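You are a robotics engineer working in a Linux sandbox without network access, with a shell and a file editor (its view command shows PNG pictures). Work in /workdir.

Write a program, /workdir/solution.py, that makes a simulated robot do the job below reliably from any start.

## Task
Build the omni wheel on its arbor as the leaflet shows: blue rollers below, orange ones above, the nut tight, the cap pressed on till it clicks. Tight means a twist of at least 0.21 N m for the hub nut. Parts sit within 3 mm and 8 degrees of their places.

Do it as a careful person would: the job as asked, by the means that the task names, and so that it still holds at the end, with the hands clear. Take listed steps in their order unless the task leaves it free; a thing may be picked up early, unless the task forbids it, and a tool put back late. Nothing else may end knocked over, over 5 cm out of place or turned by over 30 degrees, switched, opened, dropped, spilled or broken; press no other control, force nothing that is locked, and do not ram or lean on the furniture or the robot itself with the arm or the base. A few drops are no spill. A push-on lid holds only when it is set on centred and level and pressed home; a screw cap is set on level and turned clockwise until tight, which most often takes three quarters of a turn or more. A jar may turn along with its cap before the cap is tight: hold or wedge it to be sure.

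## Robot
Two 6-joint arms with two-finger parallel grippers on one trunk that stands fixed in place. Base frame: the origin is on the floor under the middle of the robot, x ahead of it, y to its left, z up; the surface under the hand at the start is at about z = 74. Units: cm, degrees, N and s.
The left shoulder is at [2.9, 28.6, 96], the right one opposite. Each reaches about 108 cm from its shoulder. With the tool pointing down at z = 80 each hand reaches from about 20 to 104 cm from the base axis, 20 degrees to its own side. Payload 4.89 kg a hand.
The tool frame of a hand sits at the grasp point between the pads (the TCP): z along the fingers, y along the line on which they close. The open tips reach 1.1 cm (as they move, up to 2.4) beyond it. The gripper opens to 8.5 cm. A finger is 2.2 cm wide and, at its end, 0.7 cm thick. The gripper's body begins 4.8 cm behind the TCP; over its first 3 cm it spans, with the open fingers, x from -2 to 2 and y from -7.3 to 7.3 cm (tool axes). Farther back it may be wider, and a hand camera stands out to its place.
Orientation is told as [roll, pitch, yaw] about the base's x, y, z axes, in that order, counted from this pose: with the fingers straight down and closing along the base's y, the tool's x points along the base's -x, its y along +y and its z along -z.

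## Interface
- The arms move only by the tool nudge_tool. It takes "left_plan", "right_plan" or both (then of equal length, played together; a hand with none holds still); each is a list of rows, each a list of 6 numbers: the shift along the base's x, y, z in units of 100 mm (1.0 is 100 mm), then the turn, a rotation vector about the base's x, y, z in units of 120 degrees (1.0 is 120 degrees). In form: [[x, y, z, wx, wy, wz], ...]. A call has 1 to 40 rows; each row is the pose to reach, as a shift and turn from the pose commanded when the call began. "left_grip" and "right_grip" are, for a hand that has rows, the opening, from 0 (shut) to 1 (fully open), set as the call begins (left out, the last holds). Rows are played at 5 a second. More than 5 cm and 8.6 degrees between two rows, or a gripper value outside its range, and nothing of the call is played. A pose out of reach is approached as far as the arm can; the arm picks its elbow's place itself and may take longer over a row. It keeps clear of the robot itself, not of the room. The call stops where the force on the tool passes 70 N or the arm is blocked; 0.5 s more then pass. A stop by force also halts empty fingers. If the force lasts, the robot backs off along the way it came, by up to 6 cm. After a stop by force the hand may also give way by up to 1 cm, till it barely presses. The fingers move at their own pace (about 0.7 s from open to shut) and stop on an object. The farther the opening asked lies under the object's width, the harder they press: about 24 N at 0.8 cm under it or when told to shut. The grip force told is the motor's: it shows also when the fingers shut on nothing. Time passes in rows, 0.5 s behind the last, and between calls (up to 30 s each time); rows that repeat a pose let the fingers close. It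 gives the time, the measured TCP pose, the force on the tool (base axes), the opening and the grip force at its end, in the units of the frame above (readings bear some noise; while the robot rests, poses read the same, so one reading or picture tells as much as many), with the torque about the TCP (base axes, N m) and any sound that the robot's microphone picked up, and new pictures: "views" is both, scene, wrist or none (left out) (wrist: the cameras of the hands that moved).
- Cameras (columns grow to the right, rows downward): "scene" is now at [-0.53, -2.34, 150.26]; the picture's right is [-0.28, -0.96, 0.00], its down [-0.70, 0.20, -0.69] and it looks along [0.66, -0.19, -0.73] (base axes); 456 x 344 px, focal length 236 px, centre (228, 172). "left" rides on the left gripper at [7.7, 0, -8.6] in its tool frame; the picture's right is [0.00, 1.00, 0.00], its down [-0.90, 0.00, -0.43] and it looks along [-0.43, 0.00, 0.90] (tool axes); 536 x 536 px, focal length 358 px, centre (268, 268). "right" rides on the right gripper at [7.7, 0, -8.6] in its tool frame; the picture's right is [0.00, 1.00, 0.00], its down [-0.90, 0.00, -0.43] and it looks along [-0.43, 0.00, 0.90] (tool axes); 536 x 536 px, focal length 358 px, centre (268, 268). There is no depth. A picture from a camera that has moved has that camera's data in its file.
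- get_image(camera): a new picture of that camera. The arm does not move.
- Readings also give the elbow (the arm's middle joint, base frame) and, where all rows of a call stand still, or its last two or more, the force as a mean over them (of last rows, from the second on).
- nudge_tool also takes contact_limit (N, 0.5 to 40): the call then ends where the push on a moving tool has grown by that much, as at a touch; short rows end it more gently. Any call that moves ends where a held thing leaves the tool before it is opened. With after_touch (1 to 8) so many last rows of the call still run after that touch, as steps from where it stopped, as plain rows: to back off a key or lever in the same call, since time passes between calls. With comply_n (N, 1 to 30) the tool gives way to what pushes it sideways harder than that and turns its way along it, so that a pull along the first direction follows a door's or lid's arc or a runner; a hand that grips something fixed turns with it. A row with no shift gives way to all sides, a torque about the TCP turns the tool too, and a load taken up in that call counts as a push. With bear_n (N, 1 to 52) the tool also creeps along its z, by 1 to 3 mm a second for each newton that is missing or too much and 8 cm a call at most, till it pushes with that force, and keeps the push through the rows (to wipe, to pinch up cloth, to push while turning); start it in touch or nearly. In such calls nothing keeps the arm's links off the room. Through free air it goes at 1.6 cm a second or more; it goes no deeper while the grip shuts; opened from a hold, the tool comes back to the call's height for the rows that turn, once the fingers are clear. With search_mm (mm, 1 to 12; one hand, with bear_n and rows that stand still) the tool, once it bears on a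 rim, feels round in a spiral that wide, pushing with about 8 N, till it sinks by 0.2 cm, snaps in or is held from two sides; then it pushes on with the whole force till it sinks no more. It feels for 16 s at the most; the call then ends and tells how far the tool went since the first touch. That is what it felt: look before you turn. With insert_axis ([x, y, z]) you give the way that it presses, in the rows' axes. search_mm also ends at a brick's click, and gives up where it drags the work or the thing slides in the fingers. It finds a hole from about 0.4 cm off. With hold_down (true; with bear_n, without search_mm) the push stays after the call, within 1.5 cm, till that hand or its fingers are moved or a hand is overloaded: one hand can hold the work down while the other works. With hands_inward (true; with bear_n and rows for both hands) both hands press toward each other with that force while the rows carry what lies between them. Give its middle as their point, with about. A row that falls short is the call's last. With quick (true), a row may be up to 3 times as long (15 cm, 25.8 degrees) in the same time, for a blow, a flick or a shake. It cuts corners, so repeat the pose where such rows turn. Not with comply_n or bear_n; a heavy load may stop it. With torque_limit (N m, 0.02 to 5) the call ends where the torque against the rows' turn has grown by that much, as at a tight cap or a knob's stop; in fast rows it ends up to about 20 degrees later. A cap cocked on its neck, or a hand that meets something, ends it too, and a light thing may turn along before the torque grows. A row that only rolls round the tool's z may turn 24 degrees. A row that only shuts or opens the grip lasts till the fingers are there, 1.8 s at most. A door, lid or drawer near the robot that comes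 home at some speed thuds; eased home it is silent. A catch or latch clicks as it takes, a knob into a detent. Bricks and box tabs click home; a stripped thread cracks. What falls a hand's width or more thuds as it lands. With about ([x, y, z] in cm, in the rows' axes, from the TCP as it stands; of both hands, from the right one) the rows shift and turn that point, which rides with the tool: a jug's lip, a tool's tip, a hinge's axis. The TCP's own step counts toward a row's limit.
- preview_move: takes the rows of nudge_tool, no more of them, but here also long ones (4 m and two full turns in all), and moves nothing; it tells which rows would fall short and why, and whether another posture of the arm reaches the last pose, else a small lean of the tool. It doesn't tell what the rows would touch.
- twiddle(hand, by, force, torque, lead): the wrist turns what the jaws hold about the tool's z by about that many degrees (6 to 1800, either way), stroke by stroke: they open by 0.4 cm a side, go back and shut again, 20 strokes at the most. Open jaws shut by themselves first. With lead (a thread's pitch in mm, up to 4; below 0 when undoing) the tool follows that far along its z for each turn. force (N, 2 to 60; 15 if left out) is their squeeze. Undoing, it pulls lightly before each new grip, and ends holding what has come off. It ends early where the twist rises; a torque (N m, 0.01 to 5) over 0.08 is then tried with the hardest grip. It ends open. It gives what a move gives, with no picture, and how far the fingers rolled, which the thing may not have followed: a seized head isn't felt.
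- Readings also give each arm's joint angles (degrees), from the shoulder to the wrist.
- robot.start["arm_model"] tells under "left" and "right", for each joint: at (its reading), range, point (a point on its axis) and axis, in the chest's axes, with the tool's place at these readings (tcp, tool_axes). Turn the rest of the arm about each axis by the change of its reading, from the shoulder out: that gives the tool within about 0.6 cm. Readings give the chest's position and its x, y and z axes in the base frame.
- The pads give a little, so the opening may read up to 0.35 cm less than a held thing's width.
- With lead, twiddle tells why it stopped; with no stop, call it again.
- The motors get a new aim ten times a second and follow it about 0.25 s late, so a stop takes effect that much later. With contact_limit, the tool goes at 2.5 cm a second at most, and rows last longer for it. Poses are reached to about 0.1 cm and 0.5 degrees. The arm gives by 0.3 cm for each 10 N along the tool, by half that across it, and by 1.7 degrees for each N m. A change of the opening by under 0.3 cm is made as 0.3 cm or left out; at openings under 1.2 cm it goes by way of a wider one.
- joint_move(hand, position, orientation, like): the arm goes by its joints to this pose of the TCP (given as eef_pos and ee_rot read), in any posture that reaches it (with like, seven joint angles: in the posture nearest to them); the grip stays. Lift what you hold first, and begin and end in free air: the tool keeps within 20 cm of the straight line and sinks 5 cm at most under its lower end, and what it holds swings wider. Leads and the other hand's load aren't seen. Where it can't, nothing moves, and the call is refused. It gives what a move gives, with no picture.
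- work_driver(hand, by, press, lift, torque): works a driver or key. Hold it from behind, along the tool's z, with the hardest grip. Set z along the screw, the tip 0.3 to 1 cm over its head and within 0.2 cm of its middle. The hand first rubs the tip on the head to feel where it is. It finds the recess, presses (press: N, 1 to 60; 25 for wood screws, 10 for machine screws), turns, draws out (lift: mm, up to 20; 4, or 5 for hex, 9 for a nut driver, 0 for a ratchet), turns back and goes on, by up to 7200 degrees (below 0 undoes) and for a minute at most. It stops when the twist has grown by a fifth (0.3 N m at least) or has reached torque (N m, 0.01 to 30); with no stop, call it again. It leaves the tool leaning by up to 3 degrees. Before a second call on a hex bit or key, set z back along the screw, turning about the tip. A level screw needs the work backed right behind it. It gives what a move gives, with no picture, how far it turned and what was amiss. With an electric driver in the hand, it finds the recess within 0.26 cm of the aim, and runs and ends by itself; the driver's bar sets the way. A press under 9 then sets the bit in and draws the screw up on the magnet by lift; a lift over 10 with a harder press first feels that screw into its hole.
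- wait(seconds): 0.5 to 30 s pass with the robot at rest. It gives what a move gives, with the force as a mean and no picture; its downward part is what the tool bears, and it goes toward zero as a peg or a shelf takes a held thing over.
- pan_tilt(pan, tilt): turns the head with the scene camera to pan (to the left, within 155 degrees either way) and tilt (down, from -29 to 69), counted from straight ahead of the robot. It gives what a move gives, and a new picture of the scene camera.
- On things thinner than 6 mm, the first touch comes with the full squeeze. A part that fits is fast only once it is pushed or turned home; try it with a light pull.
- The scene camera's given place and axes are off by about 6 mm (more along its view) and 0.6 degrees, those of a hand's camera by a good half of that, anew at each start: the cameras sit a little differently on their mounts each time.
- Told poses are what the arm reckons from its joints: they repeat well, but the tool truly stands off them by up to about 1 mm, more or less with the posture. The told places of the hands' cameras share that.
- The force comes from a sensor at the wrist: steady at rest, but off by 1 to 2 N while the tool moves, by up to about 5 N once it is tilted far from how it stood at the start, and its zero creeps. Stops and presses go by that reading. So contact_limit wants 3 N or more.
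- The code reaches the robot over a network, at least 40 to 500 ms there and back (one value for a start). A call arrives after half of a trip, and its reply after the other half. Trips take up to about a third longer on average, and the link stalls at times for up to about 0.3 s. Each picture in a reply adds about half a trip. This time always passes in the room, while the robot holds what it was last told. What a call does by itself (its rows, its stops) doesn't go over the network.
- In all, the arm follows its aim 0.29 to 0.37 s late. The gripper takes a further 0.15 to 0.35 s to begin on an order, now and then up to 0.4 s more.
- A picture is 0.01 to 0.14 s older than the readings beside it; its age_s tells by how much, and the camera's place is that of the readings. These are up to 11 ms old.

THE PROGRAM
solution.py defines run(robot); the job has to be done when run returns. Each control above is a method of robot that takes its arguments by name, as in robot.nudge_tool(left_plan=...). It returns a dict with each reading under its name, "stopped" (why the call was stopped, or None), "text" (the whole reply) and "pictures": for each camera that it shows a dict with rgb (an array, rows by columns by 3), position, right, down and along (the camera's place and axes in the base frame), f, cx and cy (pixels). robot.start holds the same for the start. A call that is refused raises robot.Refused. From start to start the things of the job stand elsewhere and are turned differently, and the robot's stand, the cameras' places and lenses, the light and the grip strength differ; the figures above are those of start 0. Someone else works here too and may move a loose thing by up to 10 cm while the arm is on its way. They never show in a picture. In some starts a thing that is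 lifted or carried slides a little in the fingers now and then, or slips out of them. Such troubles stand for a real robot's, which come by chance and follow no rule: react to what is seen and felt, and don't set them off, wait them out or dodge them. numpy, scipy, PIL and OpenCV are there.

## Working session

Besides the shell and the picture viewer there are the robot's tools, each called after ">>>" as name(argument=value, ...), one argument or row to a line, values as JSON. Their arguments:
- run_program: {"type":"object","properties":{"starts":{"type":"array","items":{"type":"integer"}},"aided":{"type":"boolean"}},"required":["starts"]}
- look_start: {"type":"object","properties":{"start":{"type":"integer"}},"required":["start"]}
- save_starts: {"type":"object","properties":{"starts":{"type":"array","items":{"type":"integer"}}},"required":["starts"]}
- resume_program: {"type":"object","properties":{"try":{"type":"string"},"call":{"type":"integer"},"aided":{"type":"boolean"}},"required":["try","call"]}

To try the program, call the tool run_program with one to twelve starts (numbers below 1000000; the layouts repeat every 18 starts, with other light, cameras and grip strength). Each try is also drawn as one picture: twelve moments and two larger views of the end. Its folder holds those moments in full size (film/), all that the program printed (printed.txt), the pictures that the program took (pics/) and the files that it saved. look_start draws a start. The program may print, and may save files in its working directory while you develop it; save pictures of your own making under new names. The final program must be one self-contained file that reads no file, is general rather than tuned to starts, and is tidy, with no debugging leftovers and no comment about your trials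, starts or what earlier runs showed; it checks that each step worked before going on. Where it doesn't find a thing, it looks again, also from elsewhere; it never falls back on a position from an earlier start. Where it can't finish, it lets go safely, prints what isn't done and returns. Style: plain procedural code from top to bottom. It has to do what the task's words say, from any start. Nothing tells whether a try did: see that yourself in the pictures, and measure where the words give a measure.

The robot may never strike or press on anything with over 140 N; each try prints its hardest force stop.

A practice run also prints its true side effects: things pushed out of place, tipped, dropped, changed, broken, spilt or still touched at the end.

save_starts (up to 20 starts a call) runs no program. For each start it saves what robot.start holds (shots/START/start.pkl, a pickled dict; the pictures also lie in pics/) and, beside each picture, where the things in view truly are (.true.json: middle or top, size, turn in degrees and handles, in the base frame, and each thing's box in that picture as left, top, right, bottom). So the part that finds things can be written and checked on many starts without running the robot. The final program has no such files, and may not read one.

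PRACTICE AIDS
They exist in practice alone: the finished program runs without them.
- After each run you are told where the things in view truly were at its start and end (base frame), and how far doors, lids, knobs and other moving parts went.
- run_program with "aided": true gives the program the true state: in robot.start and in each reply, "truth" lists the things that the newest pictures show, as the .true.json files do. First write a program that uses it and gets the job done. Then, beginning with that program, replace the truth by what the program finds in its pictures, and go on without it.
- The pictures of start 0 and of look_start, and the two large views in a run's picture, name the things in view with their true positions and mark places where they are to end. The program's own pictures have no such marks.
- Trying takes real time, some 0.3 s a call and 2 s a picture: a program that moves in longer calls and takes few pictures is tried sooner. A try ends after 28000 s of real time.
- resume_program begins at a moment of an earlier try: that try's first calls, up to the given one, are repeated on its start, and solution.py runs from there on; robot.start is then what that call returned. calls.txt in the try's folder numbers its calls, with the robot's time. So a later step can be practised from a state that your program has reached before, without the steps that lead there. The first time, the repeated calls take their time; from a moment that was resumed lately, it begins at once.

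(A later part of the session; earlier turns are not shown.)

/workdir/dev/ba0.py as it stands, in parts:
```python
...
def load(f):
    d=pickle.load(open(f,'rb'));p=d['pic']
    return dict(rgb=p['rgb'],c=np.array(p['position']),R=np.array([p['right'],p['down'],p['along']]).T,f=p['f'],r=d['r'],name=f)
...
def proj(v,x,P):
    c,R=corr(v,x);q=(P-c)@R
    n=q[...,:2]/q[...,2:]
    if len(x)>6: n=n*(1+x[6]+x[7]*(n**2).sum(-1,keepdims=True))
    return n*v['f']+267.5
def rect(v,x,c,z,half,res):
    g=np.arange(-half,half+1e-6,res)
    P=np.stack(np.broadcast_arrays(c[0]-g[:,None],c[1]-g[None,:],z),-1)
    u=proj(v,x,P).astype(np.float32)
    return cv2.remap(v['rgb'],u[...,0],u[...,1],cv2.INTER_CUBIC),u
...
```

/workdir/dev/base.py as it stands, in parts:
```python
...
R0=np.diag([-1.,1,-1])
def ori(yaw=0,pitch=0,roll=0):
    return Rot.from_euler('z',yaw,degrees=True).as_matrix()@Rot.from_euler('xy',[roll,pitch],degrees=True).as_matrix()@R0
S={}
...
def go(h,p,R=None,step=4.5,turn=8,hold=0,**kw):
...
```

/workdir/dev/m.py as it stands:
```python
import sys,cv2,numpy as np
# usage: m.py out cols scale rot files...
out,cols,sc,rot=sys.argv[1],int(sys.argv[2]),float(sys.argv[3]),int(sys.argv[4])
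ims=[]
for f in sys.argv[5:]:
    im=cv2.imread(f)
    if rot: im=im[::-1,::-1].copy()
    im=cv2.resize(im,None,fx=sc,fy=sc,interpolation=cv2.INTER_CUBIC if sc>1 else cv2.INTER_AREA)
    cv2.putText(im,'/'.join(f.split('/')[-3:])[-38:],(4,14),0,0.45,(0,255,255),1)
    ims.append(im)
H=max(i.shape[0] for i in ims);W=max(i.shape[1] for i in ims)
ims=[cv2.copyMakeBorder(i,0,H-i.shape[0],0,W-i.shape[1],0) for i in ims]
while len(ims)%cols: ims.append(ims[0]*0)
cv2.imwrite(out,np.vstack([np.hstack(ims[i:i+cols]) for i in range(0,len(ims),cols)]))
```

```bash
cd /workdir; D=runs/006_start0; python3 dev/m.py view/a.png 2 1.3 1 $D/H?.png;  python3 dev/m.py view/b.png 2 1.5 1 $D/S?.png; python3 dev/m.py view/c.png 3 1 1 $D/O?.png $D/W[023].png
```

```text
(no output)
```

View /workdir/view/a.png

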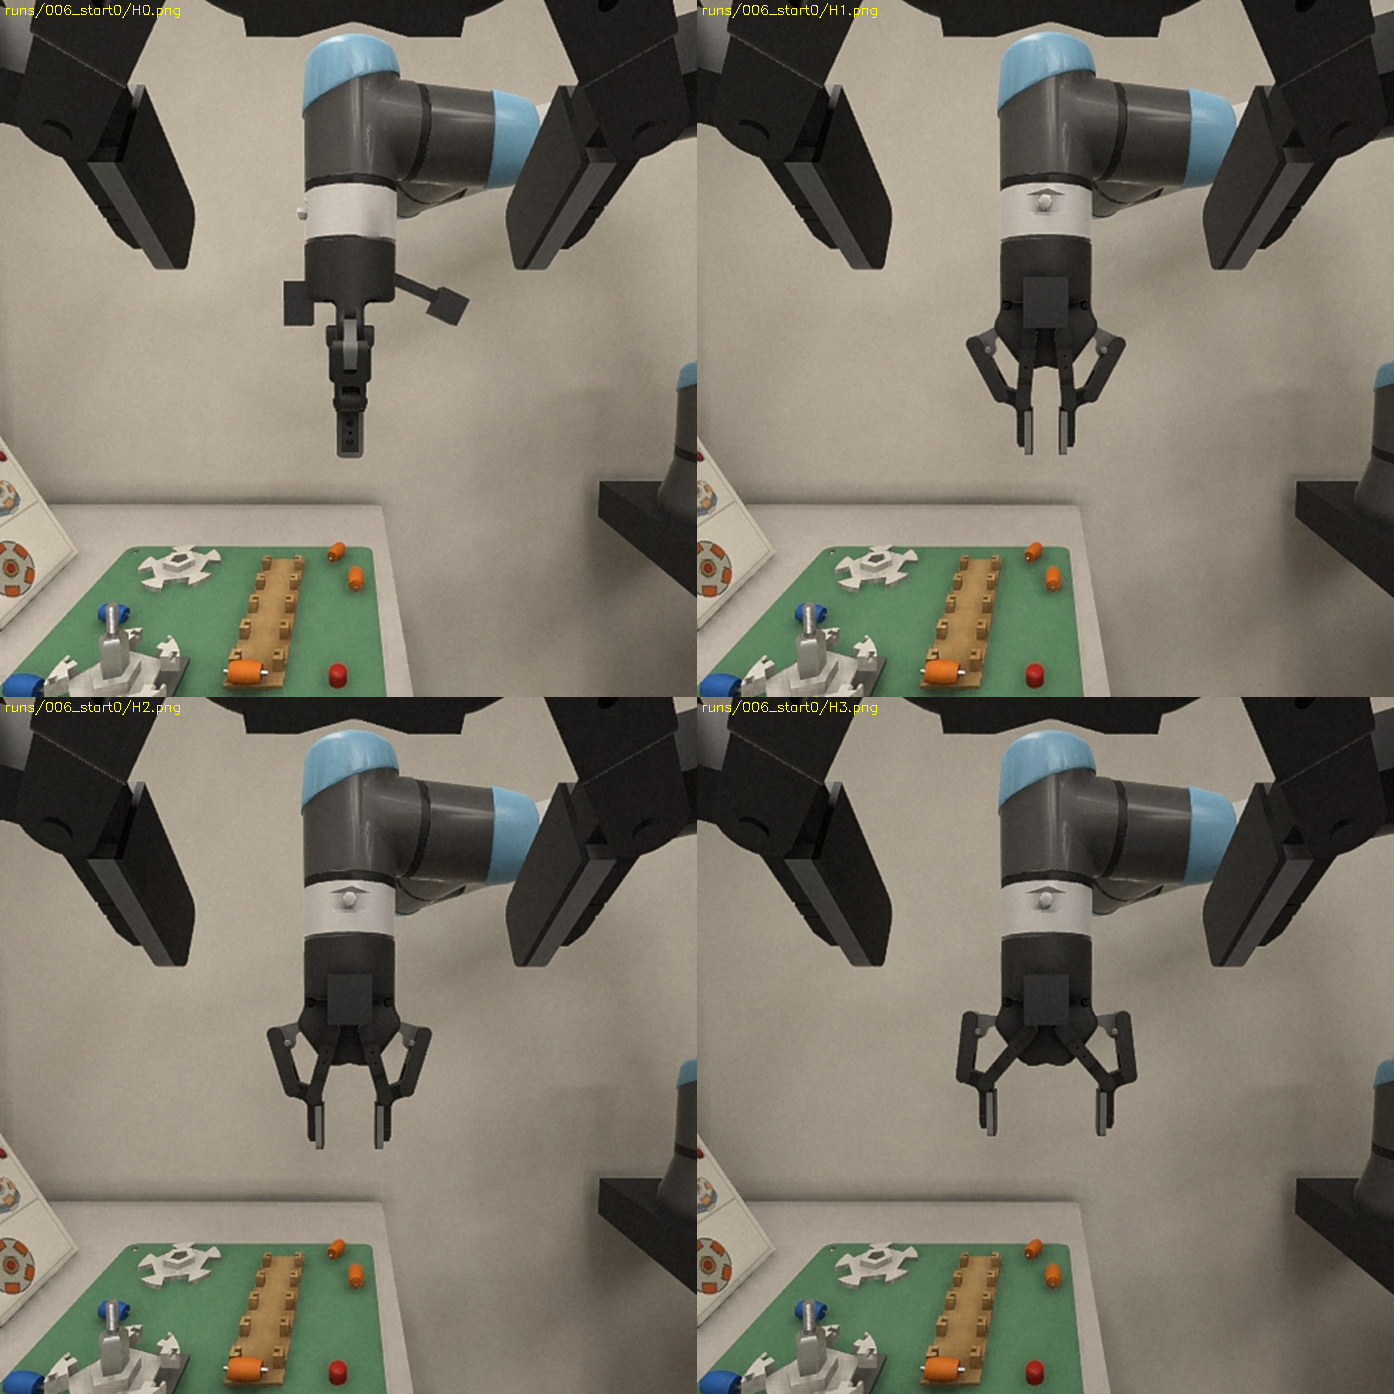

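View /workdir/view/b.png

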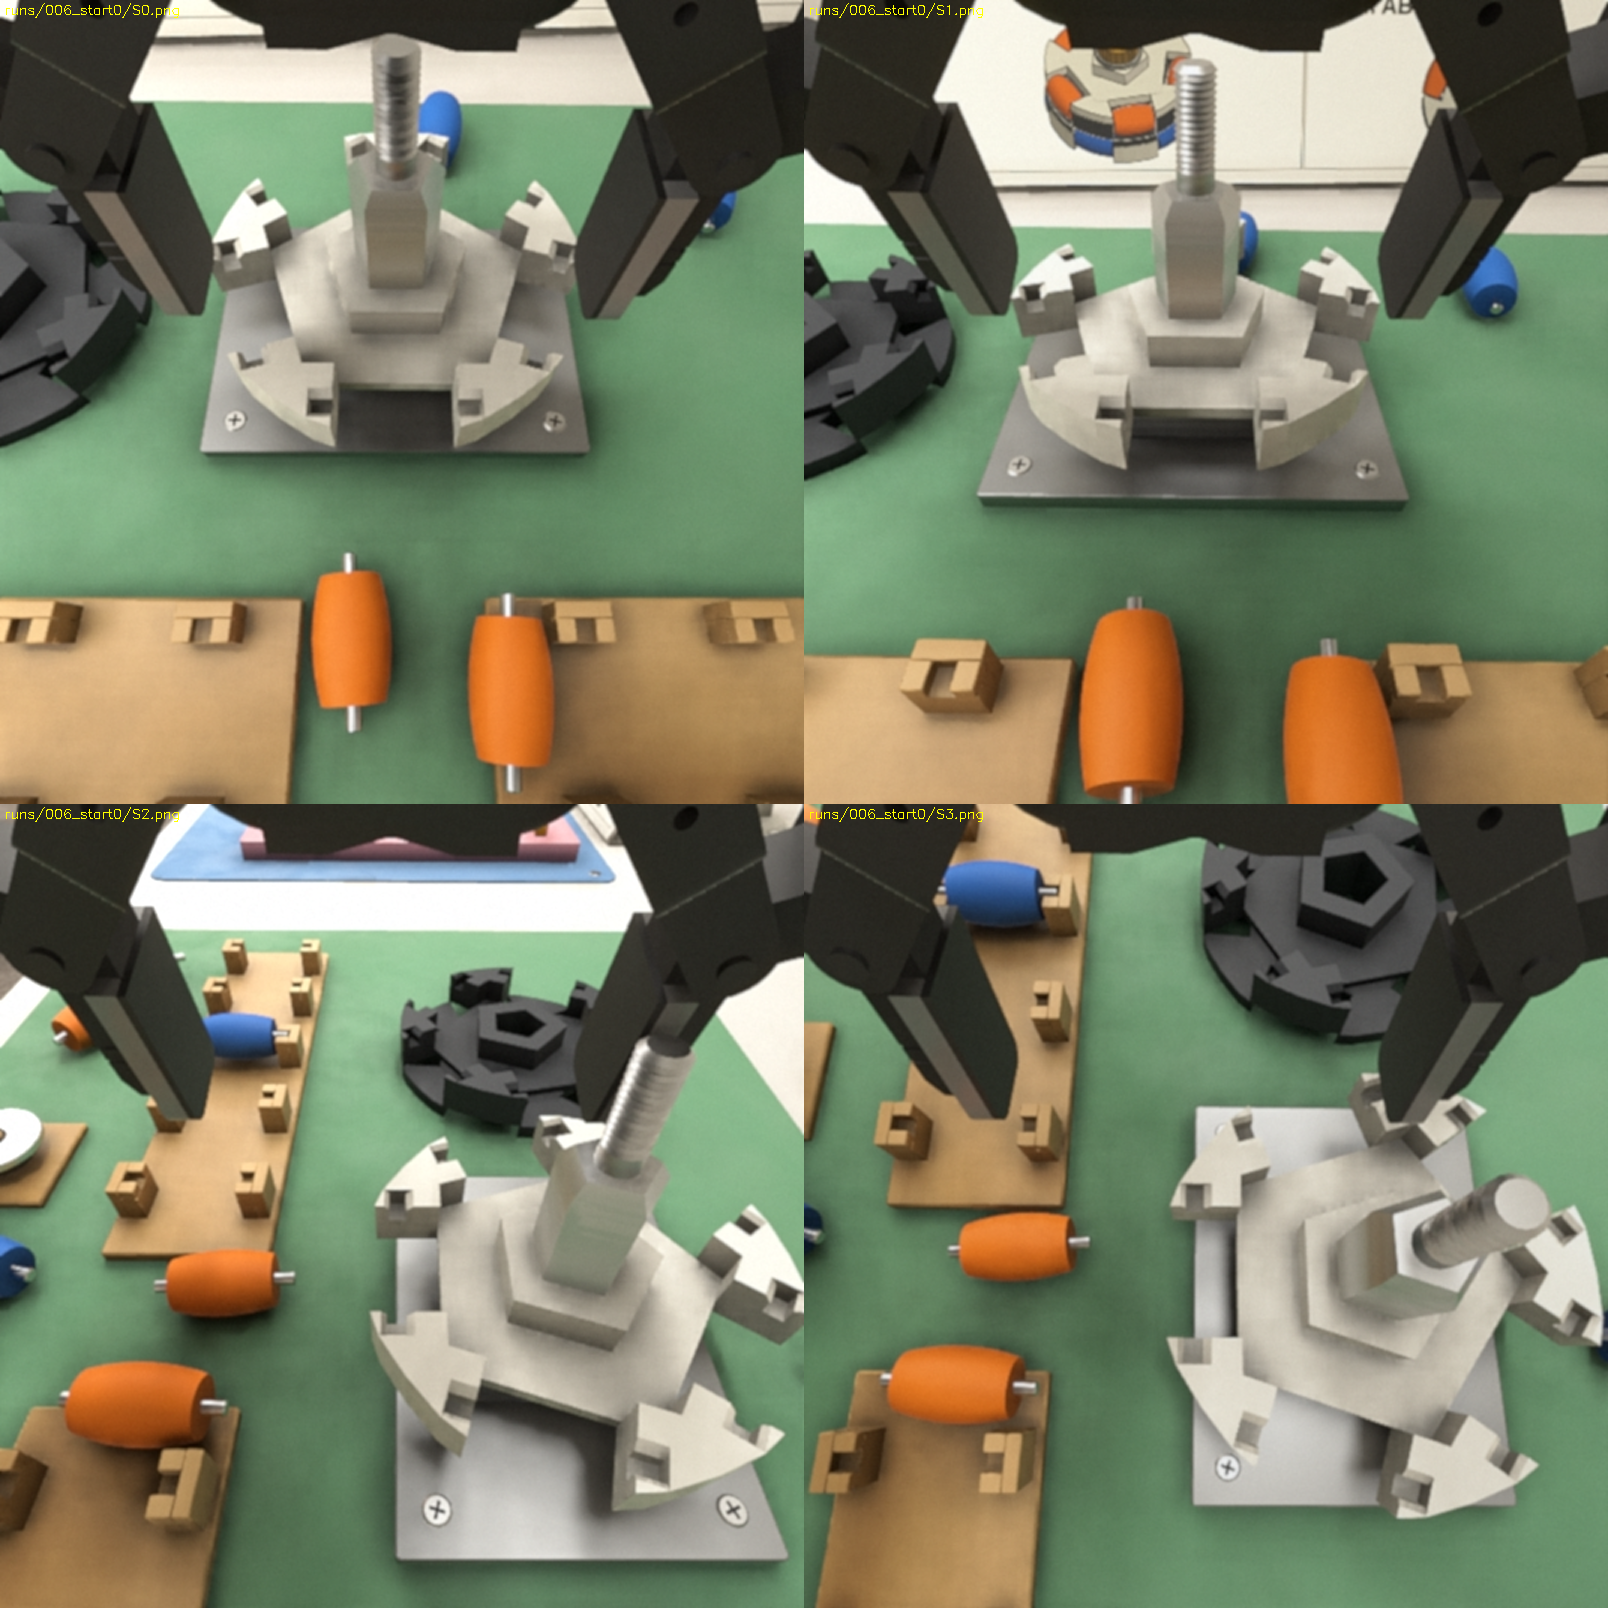

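View /workdir/view/c.png

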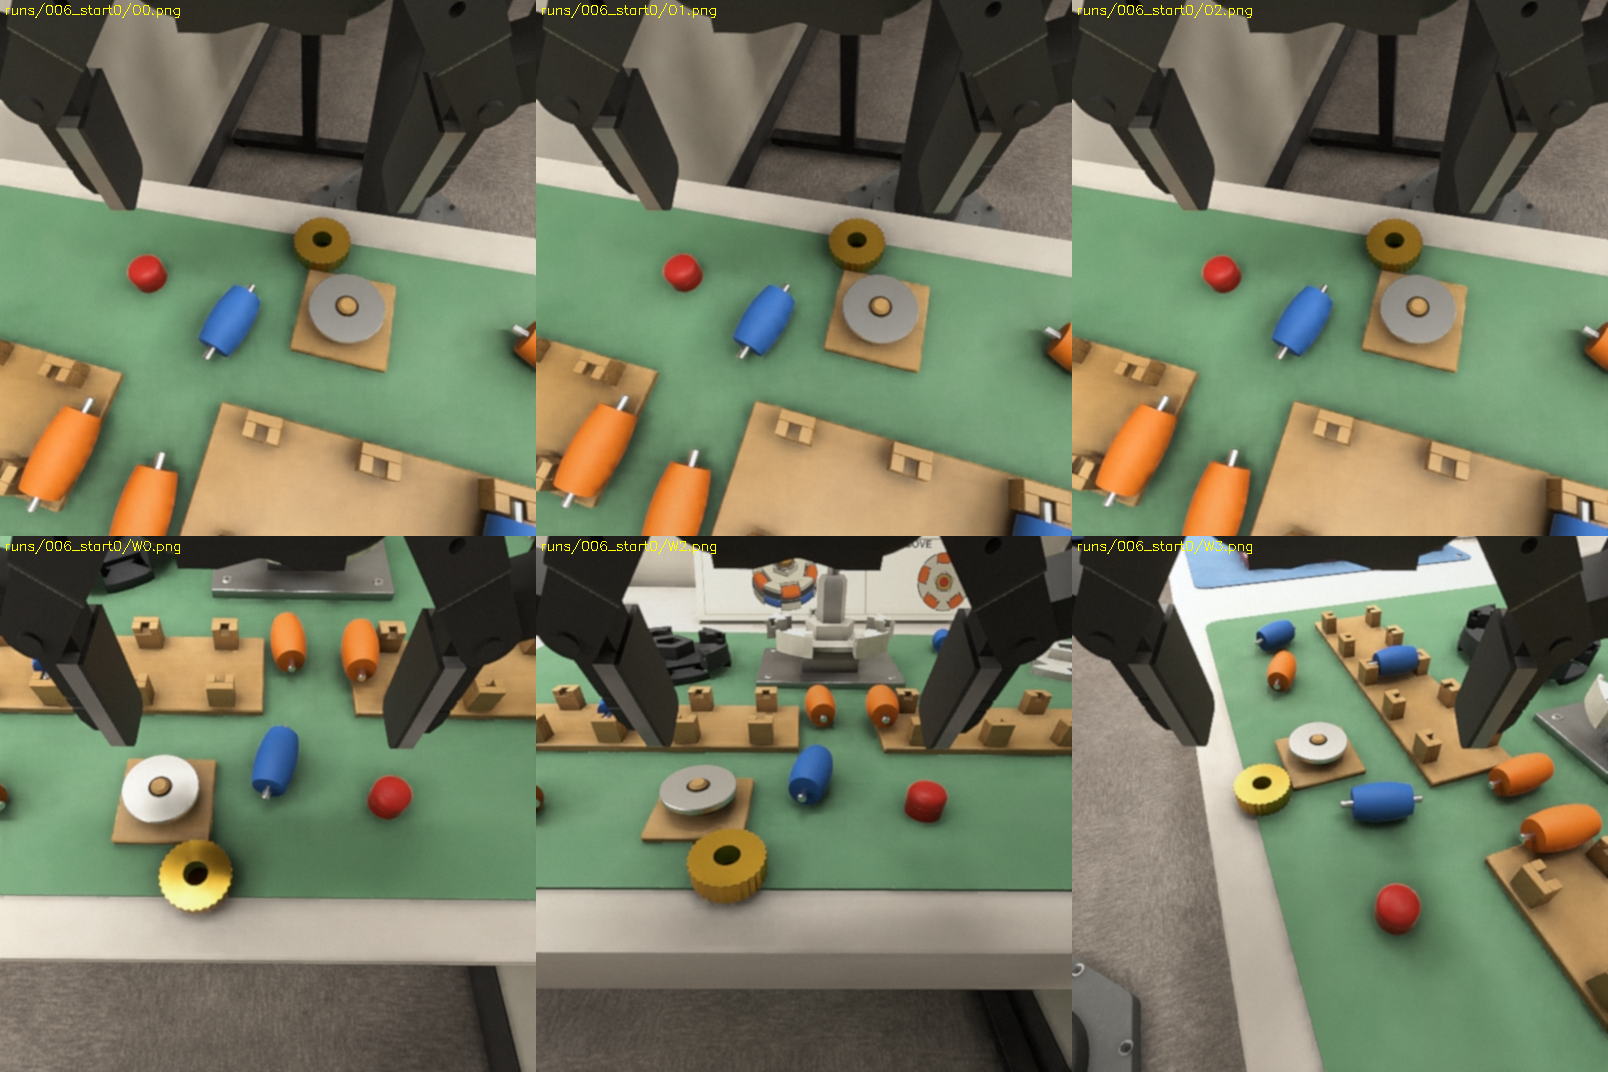

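```bash
cd /workdir; cat > dev/meas2.py <<'E'
import sys;sys.path.insert(0,'dev')
from ba0 import *
x=np.load('dev/x0.npy')
def plane(v,x,o,a,b,ha,hb,res):
    ga=np.arange(-ha,ha+1e-6,res);gb=np.arange(-hb,hb+1e-6,res)
    P=np.array(o)+ga[None,:,None]*np.array(a)+gb[:,None,None]*np.array(b)
    u=proj(v,x,P).astype(np.float32)
    im=cv2.remap(v['rgb'],u[...,0],u[...,1],cv2.INTER_CUBIC)
    for k in range(-int(ha),int(ha)+1):
        for j in range(-int(hb),int(hb)+1):
            cv2.circle(im,(int(round((k+ha)/res)),int(round((j+hb)/res))),2 if (k or j) else 4,(255,0,255),-1)
    return im
L=lambda n,r='006':load(f'runs/{r}_start0/{n}.pkl')
Y=[0,-1,0];X=[-1,0,0];Z=[0,0,-1]
a=plane(L('S1'),x,[80.5,-14.5,81],Y,Z,2,4,0.01)
b=plane(L('S0'),x,[70.8,-13.4,75.2],Y,X,2,4,0.01)
c=plane(L('H1'),x*0,[60,-15,104],[1,0,0],Z,8,8,0.02)
cv2.imwrite('view/a.png',np.hstack([a,b,c])[...,::-1])
V=[L('W%d'%i) for i in range(6)]
for name,c,rr in [('washer',[61,-7.5],[(1.4,1.9),(0,0.7),(1.9,3)]),('nut',[57.3,-9.3],[(0,.8),(1.2,1.7)]),('cap',[61.1,-18],[(0,1.2)]),('post',[71.2,-9],[(0,1.2)])]:
    for r0,r1 in rr:
        s=[]
        zs=np.arange(74,77,0.05)
        for z in zs:
            I=np.array([rect(v,x,c,z,3,0.04)[0].astype(np.float32) for v in V]);m=I.mean(0);gx=cv2.Sobel(m,cv2.CV_32F,1,0);gy=cv2.Sobel(m,cv2.CV_32F,0,1);g=((gx**2+gy**2).sum(-1))**1.5
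            yy,xx=np.mgrid[:len(m),:len(m)];r=np.hypot(yy*0.04-3,xx*0.04-3)
            s.append(g[(r>=r0)&(r<r1)].mean())
        print(name,r0,r1,zs[np.argmax(s)].round(2))
ims=[np.median([plane(v,x,c,Y,X,2.6,2.6,0.013) for v in V],0).astype(np.uint8) for c in ([61,-7.5,75.7],[61,-7.5,74.6],[57.3,-9.3,75.25],[61.1,-18,75.5])]
V=[load(f) for f in sorted(glob.glob('runs/004_start0/G*.pkl'))+['runs/003_start0/over.pkl']]
big=plane(V[-1],x,[69,-14.5,74.7],Y,X,32,16,0.04)
top=np.hstack(ims)[:,:big.shape[1]]
cv2.imwrite('view/b.png',np.vstack([top,big[:,:top.shape[1]]])[...,::-1])
E
python3 dev/meas2.py
```

```text
washer 1.4 1.9 75.7
washer 0 0.7 75.8
washer 1.9 3 74.6
nut 0 0.8 75.25
nut 1.2 1.7 75.25
cap 0 1.2 75.3
post 0 1.2 76.05
```

View /workdir/view/a.png

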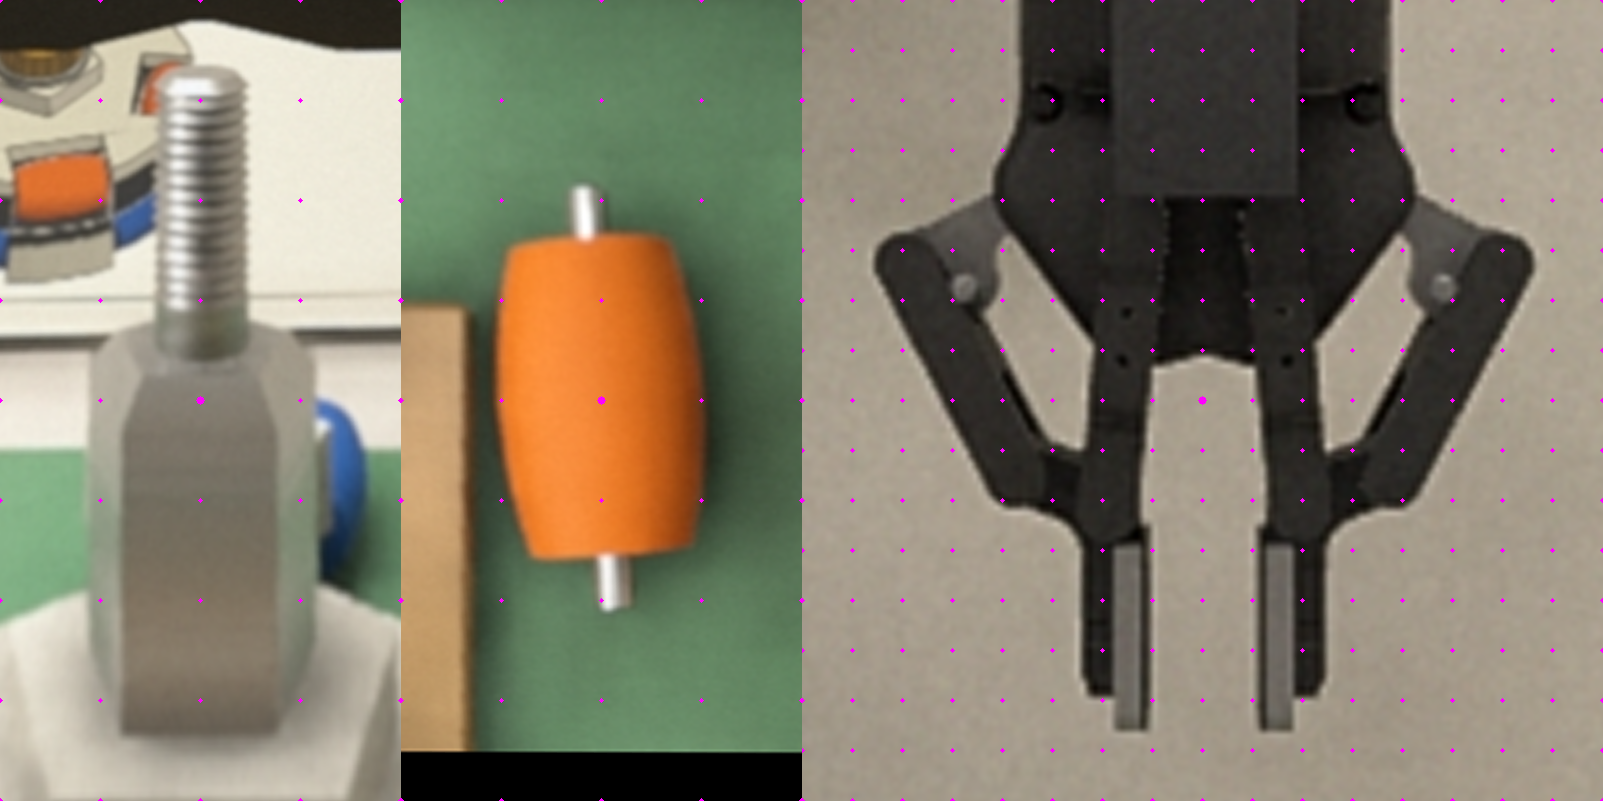

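View /workdir/view/b.png

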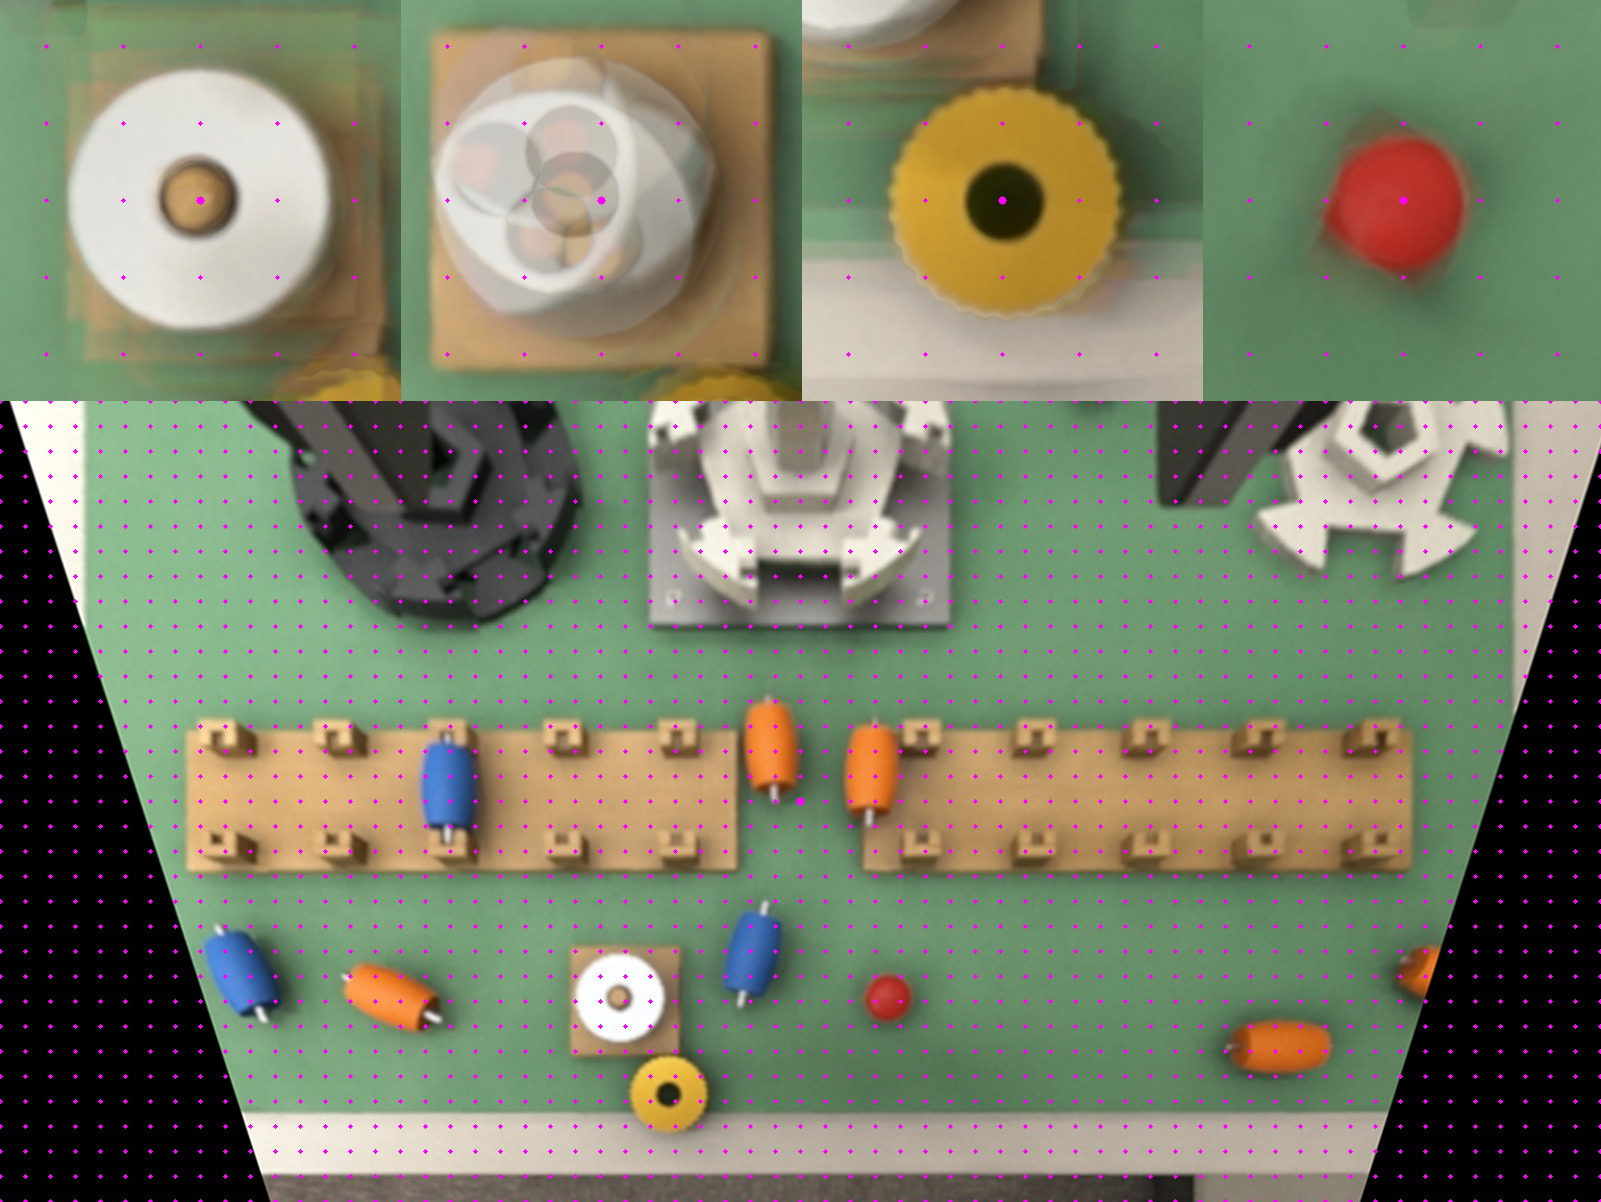

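```bash
cd /workdir; cat dev/base.py > solution.py; cat >> solution.py <<'E'
def run(robot):
    S['robot']=robot;S['r']=robot.start
    h='right'
    go(h,[75,-14.5,98],ori(0,0))
    go(h,[70,-14.5,84],ori(0,0))
    cum=np.zeros(6)
    def mv(rows,tag=''):
        nonlocal cum
        rows=[list(np.array(a)/[10,10,10,120,120,120]) for a in rows]
        r=robot.nudge_tool(right_plan=rows,views='wrist');cum+=np.array(rows[-1])*[10,10,10,120,120,120]
        p=r['pictures'][h]
        R=np.array([p['right'],p['down'],p['along']]).T@np.array([[0,-0.9031,-0.4295],[1,0,0],[0,-0.4295,0.9031]]).T
        t=p['position']-R@[7.7,0,-8.65]
        print(tag,cum.round(3),(t-[70,-14.5,84]).round(3),(np.array(r['right_eef_pos'])-[70,-14.5,84]).round(2),Rot.from_matrix(R@R0).as_rotvec(degrees=True).round(2))
    mv([[0]*6])
    for i in range(14): mv([[0.02,0,0,0,0,0]])
    for i in range(14): mv([[0,0.02,0,0,0,0]])
    for i in range(8): mv([[0,0,0,0,0,0.15]])
    for i in range(12): mv([[0,0,1,0,0,0],[-0.02,0,0,0,0,0],[-0.02,0,0,0,0,0]],'updown')
    for i in range(8): mv([[0,0,0.5,0,0,0],[0,-0.02,0,0,0,0],[0,-0.02,0,0,0,0]],'updown')
E
```

```text
(no output)
```

>>> run_program(
  starts=[0],
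  aided=true,
)

```text
start 0: the program ran to its end; ended at 76 s after 59 calls; force stops 0; side effects: none; picture: runs/007_start0/film.png
truly, at the start (base frame, cm): middle carrier middle [81.4, -0.4, 75.2], turned 121.0 degrees; wheel cover middle [83.0, -37.3, 75.0], turned -131.0 degrees; blue roller middle [62.7, -12.7, 75.2], turned 166.0 degrees; blue roller middle [89.7, -16.1, 75.2], turned -9.0 degrees; blue roller middle [69.0, -1.0, 75.9], turned 0.0 degrees; blue roller middle [62.0, 7.4, 75.2], turned -153.0 degrees; blue roller middle [86.7, -26.5, 75.2], turned -12.0 degrees; orange roller middle [61.1, 1.5, 75.2], turned -115.0 degrees; orange roller middle [59.1, -33.4, 75.2], turned 90.0 degrees; orange roller middle [70.8, -13.4, 75.2], turned 4.0 degrees; orange roller middle [61.8, -40.0, 75.2], turned -112.0 degrees; orange roller middle [69.7, -17.3, 75.7], turned 177.0 degrees; hub washer middle [61.0, -7.5, 75.5], turned -90.0 degrees; hub nut middle [57.3, -9.3, 74.7], turned 85.0 degrees; hub cap middle [61.1, -18.0, 74.9], turned 113.0 degrees; network module middle [66.5, 36.5, 75.8], turned -90.0 degrees
truly, at the end (base frame, cm): middle carrier middle [81.4, -0.4, 75.2], turned 121.0 degrees; wheel cover middle [83.0, -37.3, 75.0], turned -131.0 degrees; blue roller middle [62.7, -12.7, 75.2], turned 166.0 degrees; blue roller middle [89.7, -16.1, 75.2], turned -9.0 degrees; blue roller middle [69.0, -1.0, 75.9], turned 0.0 degrees; blue roller middle [62.0, 7.4, 75.2], turned -153.0 degrees; blue roller middle [86.7, -26.5, 75.2], turned -12.0 degrees; orange roller middle [61.1, 1.5, 75.2], turned -115.0 degrees; orange roller middle [59.1, -33.4, 75.2], turned 90.0 degrees; orange roller middle [70.8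, -13.4, 75.2], turned 4.0 degrees; orange roller middle [61.8, -40.0, 75.2], turned -112.0 degrees; orange roller middle [69.7, -17.3, 75.7], turned 177.0 degrees; hub washer middle [61.0, -7.5, 75.5], turned -90.0 degrees; hub nut middle [57.3, -9.3, 74.7], turned 85.0 degrees; hub cap middle [61.1, -18.0, 74.9], turned 113.0 degrees; lower carrier middle [80.6, -14.5, 80.1], turned -90.0 degrees
367 -0.039] [ 0.32  0.38 -0.03] [ 0.08 -0.08  0.49]
 [0.28 0.28 0.   0.   0.   0.6 ] [ 0.333  0.366 -0.039] [ 0.32  0.38 -0.03] [ 0.08 -0.08  0.48]
 [0.28 0.28 0.   0.   0.   0.75] [ 0.333  0.366 -0.029] [ 0.32  0.38 -0.03] [ 0.08 -0.08  0.48]
 [0.28 0.28 0.   0.   0.   0.9 ] [ 0.352  0.341 -0.038] [ 0.32  0.38 -0.03] [ 0.07 -0.09  0.98]
 [0.28 0.28 0.   0.   0.   1.05] [ 0.352  0.341 -0.038] [ 0.32  0.38 -0.03] [ 0.06 -0.09  0.98]
 [0.28 0.28 0.   0.   0.   1.2 ] [ 0.352  0.342 -0.038] [ 0.32  0.38 -0.03] [ 0.07 -0.09  0.98]
updown [0.26 0.28 0.   0.   0.   1.2 ] [ 0.312  0.331 -0.028] [ 0.28  0.37 -0.03] [ 0.06 -0.09  0.98]
updown [0.24 0.28 0.   0.   0.   1.2 ] [ 0.312  0.341 -0.008] [0.28 0.38 0.  ] [ 0.06 -0.09  0.98]
updown [0.22 0.28 0.   0.   0.   1.2 ] [ 0.211  0.375 -0.028] [ 0.18  0.41 -0.02] [ 0.07 -0.09  1.  ]
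updown [0.2  0.28 0.   0.   0.   1.2 ] [ 0.201  0.373 -0.028] [ 0.18  0.4  -0.02] [ 0.07 -0.09  0.99]
updown [0.18 0.28 0.   0.   0.   1.2 ] [ 0.191  0.373 -0.018] [0.17 0.41 0.  ] [ 0.07 -0.09  0.99]
updown [0.16 0.28 0.   0.   0.   1.2 ] [0.192 0.375 0.002] [0.17 0.4  0.01] [ 0.07 -0.09  0.99]
updown [0.14 0.28 0.   0.   0.   1.2 ] [ 0.181  0.374 -0.008] [0.16 0.41 0.  ] [ 0.08 -0.09  0.99]
updown [0.12 0.28 0.   0.   0.   1.2 ] [ 0.171  0.384 -0.008] [0.15 0.42 0.  ] [ 0.08 -0.09  0.99]
updown [0.1  0.28 0.   0.   0.   1.2 ] [ 0.161  0.393 -0.028] [ 0.14  0.43 -0.02] [ 0.07 -0.09  0.99]
updown [0.08 0.28 0.   0.   0.   1.2 ] [0.171 0.404 0.002] [0.14 0.43 0.01] [ 0.07 -0.09  0.99]
updown [0.06 0.28 0.   0.   0.   1.2 ] [0.035 0.334 0.014] [0.03 0.36 0.02] [ 0.08 -0.11  0.98]
updown [0.04 0.28 0.   0.   0.   1.2 ] [0.015 0.344 0.004] [0.01 0.37 0.  ] [ 0.08 -0.1   0.98]
updown [0.04 0.26 0.   0.   0.   1.2 ] [0.014 0.344 0.004] [0.01 0.37 0.  ] [ 0.08 -0.1   0.98]
updown [0.04 0.24 0.   0.   0.   1.2 ] [0.014 0.344 0.004] [0.01 0.38 0.  ] [ 0.08 -0.1   0.98]
updown [0.04 0.22 0.   0.   0.   1.2 ] [0.034 0.354 0.014] [0.03 0.39 0.01] [ 0.08 -0.1   0.98]
updown [0.04 0.2  0.   0.   0.   1.2 ] [0.019 0.264 0.03 ] [0.02 0.26 0.03] [ 0.08 -0.07  0.98]
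updown [0.04 0.18 0.   0.   0.   1.2 ] [ 0.032  0.261 -0.039] [ 0.01  0.29 -0.05] [ 0.06 -0.08  0.99]
updown [0.04 0.16 0.   0.   0.   1.2 ] [0.032 0.272 0.001] [ 0.02  0.29 -0.01] [ 0.06 -0.08  0.99]
updown [0.04 0.14 0.   0.   0.   1.2 ] [0.031 0.294 0.021] [0.02 0.27 0.  ] [ 0.07 -0.08  0.98]
updown [0.04 0.12 0.   0.   0.   1.2 ] [ 0.09  0.24 -0.07] [ 0.08  0.3  -0.07] [ 0.07 -0.08  0.96]
```

```bash
cd /workdir; cat runs/007_start0/printed.txt | sed 's/  */ /g'
```

```text
 [0. 0. 0. 0. 0. 0.] [ 0.074 0.112 -0.028] [ 0.04 0.15 -0.04] [ 0.09 -0.09 -0. ]
 [0.02 0. 0. 0. 0. 0. ] [ 0.074 0.112 -0.028] [ 0.04 0.15 -0.04] [ 0.09 -0.09 -0.01]
 [0.04 0. 0. 0. 0. 0. ] [ 0.074 0.111 -0.028] [ 0.04 0.15 -0.04] [ 0.08 -0.09 -0.01]
 [0.06 0. 0. 0. 0. 0. ] [ 0.074 0.112 -0.028] [ 0.04 0.15 -0.04] [ 0.09 -0.09 -0.01]
 [0.08 0. 0. 0. 0. 0. ] [ 0.074 0.111 -0.028] [ 0.04 0.15 -0.04] [ 0.08 -0.09 -0.01]
 [0.1 0. 0. 0. 0. 0. ] [ 0.162 0.077 -0.04 ] [ 0.14 0.13 -0.04] [ 0.07 -0.08 -0.02]
 [0.12 0. 0. 0. 0. 0. ] [ 0.164 0.079 -0.028] [ 0.14 0.14 -0.02] [ 0.07 -0.09 -0.01]
 [0.14 0. 0. 0. 0. 0. ] [ 0.164 0.077 -0.028] [ 0.14 0.13 -0.03] [ 0.07 -0.09 -0.02]
 [0.16 0. 0. 0. 0. 0. ] [ 0.164 0.078 -0.028] [ 0.14 0.14 -0.03] [ 0.07 -0.09 -0.02]
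 [0.18 0. 0. 0. 0. 0. ] [ 0.164 0.078 -0.028] [ 0.14 0.14 -0.03] [ 0.07 -0.09 -0.02]
 [0.2 0. 0. 0. 0. 0. ] [ 0.263 0.038 -0.029] [ 0.26 0.08 -0.02] [ 0.07 -0.08 -0.02]
 [0.22 0. 0. 0. 0. 0. ] [ 0.255 0.048 -0.017] [ 0.26 0.09 -0.02] [ 0.07 -0.1 -0.02]
 [0.24 0. 0. 0. 0. 0. ] [ 0.255 0.048 -0.017] [ 0.26 0.09 -0.02] [ 0.07 -0.1 -0.01]
 [0.26 0. 0. 0. 0. 0. ] [ 0.255 0.048 -0.017] [ 0.26 0.09 -0.02] [ 0.07 -0.1 -0.02]
 [0.28 0. 0. 0. 0. 0. ] [ 0.255 0.048 -0.017] [ 0.26 0.09 -0.02] [ 0.07 -0.1 -0.01]
 [0.28 0.02 0. 0. 0. 0. ] [ 0.272 0.16 -0.04 ] [ 0.28 0.19 -0.04] [ 0.09 -0.08 -0.01]
 [0.28 0.04 0. 0. 0. 0. ] [ 0.273 0.152 -0.039] [ 0.28 0.18 -0.04] [ 0.09 -0.08 -0.01]
 [0.28 0.06 0. 0. 0. 0. ] [ 0.273 0.152 -0.039] [ 0.28 0.18 -0.04] [ 0.09 -0.08 -0.01]
 [0.28 0.08 0. 0. 0. 0. ] [ 0.273 0.152 -0.039] [ 0.28 0.18 -0.04] [ 0.09 -0.08 -0.01]
 [0.28 0.1 0. 0. 0. 0. ] [ 0.273 0.152 -0.039] [ 0.28 0.19 -0.04] [ 0.09 -0.08 -0.01]
 [0.28 0.12 0. 0. 0. 0. ] [ 0.315 0.258 -0.007] [ 0.29 0.3 -0.05] [ 0.08 -0.1 -0.03]
 [0.28 0.14 0. 0. 0. 0. ] [ 0.315 0.258 -0.007] [ 0.29 0.3 -0.05] [ 0.07 -0.1 -0.02]
 [0.28 0.16 0. 0. 0. 0. ] [ 0.315 0.258 -0.007] [ 0.29 0.3 -0.05] [ 0.07 -0.1 -0.02]
 [0.28 0.18 0. 0. 0. 0. ] [ 0.315 0.259 -0.007] [ 0.29 0.3 -0.05] [ 0.08 -0.1 -0.02]
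 [0.28 0.2 0. 0. 0. 0. ] [ 0.315 0.258 -0.007] [ 0.29 0.3 -0.05] [ 0.07 -0.1 -0.02]
 [0.28 0.22 0. 0. 0. 0. ] [ 0.315 0.258 -0.007] [ 0.29 0.3 -0.05] [ 0.07 -0.1 -0.02]
 [0.28 0.24 0. 0. 0. 0. ] [ 0.342 0.357 -0.029] [ 0.32 0.38 -0.03] [ 0.06 -0.08 -0.01]
 [0.28 0.26 0. 0. 0. 0. ] [ 0.343 0.357 -0.019] [ 0.32 0.38 -0.03] [ 0.06 -0.08 -0.02]
 [0.28 0.28 0. 0. 0. 0. ] [ 0.343 0.347 -0.019] [ 0.32 0.38 -0.03] [ 0.06 -0.08 -0.02]
 [0.28 0.28 0. 0. 0. 0.15] [ 0.343 0.357 -0.019] [ 0.32 0.38 -0.03] [ 0.06 -0.08 -0.01]
 [0.28 0.28 0. 0. 0. 0.3 ] [ 0.343 0.357 -0.019] [ 0.32 0.38 -0.03] [ 0.06 -0.08 -0.01]
 [0.28 0.28 0. 0. 0. 0.45] [ 0.332 0.367 -0.039] [ 0.32 0.38 -0.03] [ 0.08 -0.08 0.49]
 [0.28 0.28 0. 0. 0. 0.6 ] [ 0.333 0.366 -0.039] [ 0.32 0.38 -0.03] [ 0.08 -0.08 0.48]
 [0.28 0.28 0. 0. 0. 0.75] [ 0.333 0.366 -0.029] [ 0.32 0.38 -0.03] [ 0.08 -0.08 0.48]
 [0.28 0.28 0. 0. 0. 0.9 ] [ 0.352 0.341 -0.038] [ 0.32 0.38 -0.03] [ 0.07 -0.09 0.98]
 [0.28 0.28 0. 0. 0. 1.05] [ 0.352 0.341 -0.038] [ 0.32 0.38 -0.03] [ 0.06 -0.09 0.98]
 [0.28 0.28 0. 0. 0. 1.2 ] [ 0.352 0.342 -0.038] [ 0.32 0.38 -0.03] [ 0.07 -0.09 0.98]
updown [0.26 0.28 0. 0. 0. 1.2 ] [ 0.312 0.331 -0.028] [ 0.28 0.37 -0.03] [ 0.06 -0.09 0.98]
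updown [0.24 0.28 0. 0. 0. 1.2 ] [ 0.312 0.341 -0.008] [0.28 0.38 0. ] [ 0.06 -0.09 0.98]
updown [0.22 0.28 0. 0. 0. 1.2 ] [ 0.211 0.375 -0.028] [ 0.18 0.41 -0.02] [ 0.07 -0.09 1. ]
updown [0.2 0.28 0. 0. 0. 1.2 ] [ 0.201 0.373 -0.028] [ 0.18 0.4 -0.02] [ 0.07 -0.09 0.99]
updown [0.18 0.28 0. 0. 0. 1.2 ] [ 0.191 0.373 -0.018] [0.17 0.41 0. ] [ 0.07 -0.09 0.99]
updown [0.16 0.28 0. 0. 0. 1.2 ] [0.192 0.375 0.002] [0.17 0.4 0.01] [ 0.07 -0.09 0.99]
updown [0.14 0.28 0. 0. 0. 1.2 ] [ 0.181 0.374 -0.008] [0.16 0.41 0. ] [ 0.08 -0.09 0.99]
updown [0.12 0.28 0. 0. 0. 1.2 ] [ 0.171 0.384 -0.008] [0.15 0.42 0. ] [ 0.08 -0.09 0.99]
updown [0.1 0.28 0. 0. 0. 1.2 ] [ 0.161 0.393 -0.028] [ 0.14 0.43 -0.02] [ 0.07 -0.09 0.99]
updown [0.08 0.28 0. 0. 0. 1.2 ] [0.171 0.404 0.002] [0.14 0.43 0.01] [ 0.07 -0.09 0.99]
updown [0.06 0.28 0. 0. 0. 1.2 ] [0.035 0.334 0.014] [0.03 0.36 0.02] [ 0.08 -0.11 0.98]
updown [0.04 0.28 0. 0. 0. 1.2 ] [0.015 0.344 0.004] [0.01 0.37 0. ] [ 0.08 -0.1 0.98]
updown [0.04 0.26 0. 0. 0. 1.2 ] [0.014 0.344 0.004] [0.01 0.37 0. ] [ 0.08 -0.1 0.98]
updown [0.04 0.24 0. 0. 0. 1.2 ] [0.014 0.344 0.004] [0.01 0.38 0. ] [ 0.08 -0.1 0.98]
updown [0.04 0.22 0. 0. 0. 1.2 ] [0.034 0.354 0.014] [0.03 0.39 0.01] [ 0.08 -0.1 0.98]
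updown [0.04 0.2 0. 0. 0. 1.2 ] [0.019 0.264 0.03 ] [0.02 0.26 0.03] [ 0.08 -0.07 0.98]
updown [0.04 0.18 0. 0. 0. 1.2 ] [ 0.032 0.261 -0.039] [ 0.01 0.29 -0.05] [ 0.06 -0.08 0.99]
updown [0.04 0.16 0. 0. 0. 1.2 ] [0.032 0.272 0.001] [ 0.02 0.29 -0.01] [ 0.06 -0.08 0.99]
updown [0.04 0.14 0. 0. 0. 1.2 ] [0.031 0.294 0.021] [0.02 0.27 0. ] [ 0.07 -0.08 0.98]
updown [0.04 0.12 0. 0. 0. 1.2 ] [ 0.09 0.24 -0.07] [ 0.08 0.3 -0.07] [ 0.07 -0.08 0.96]
```

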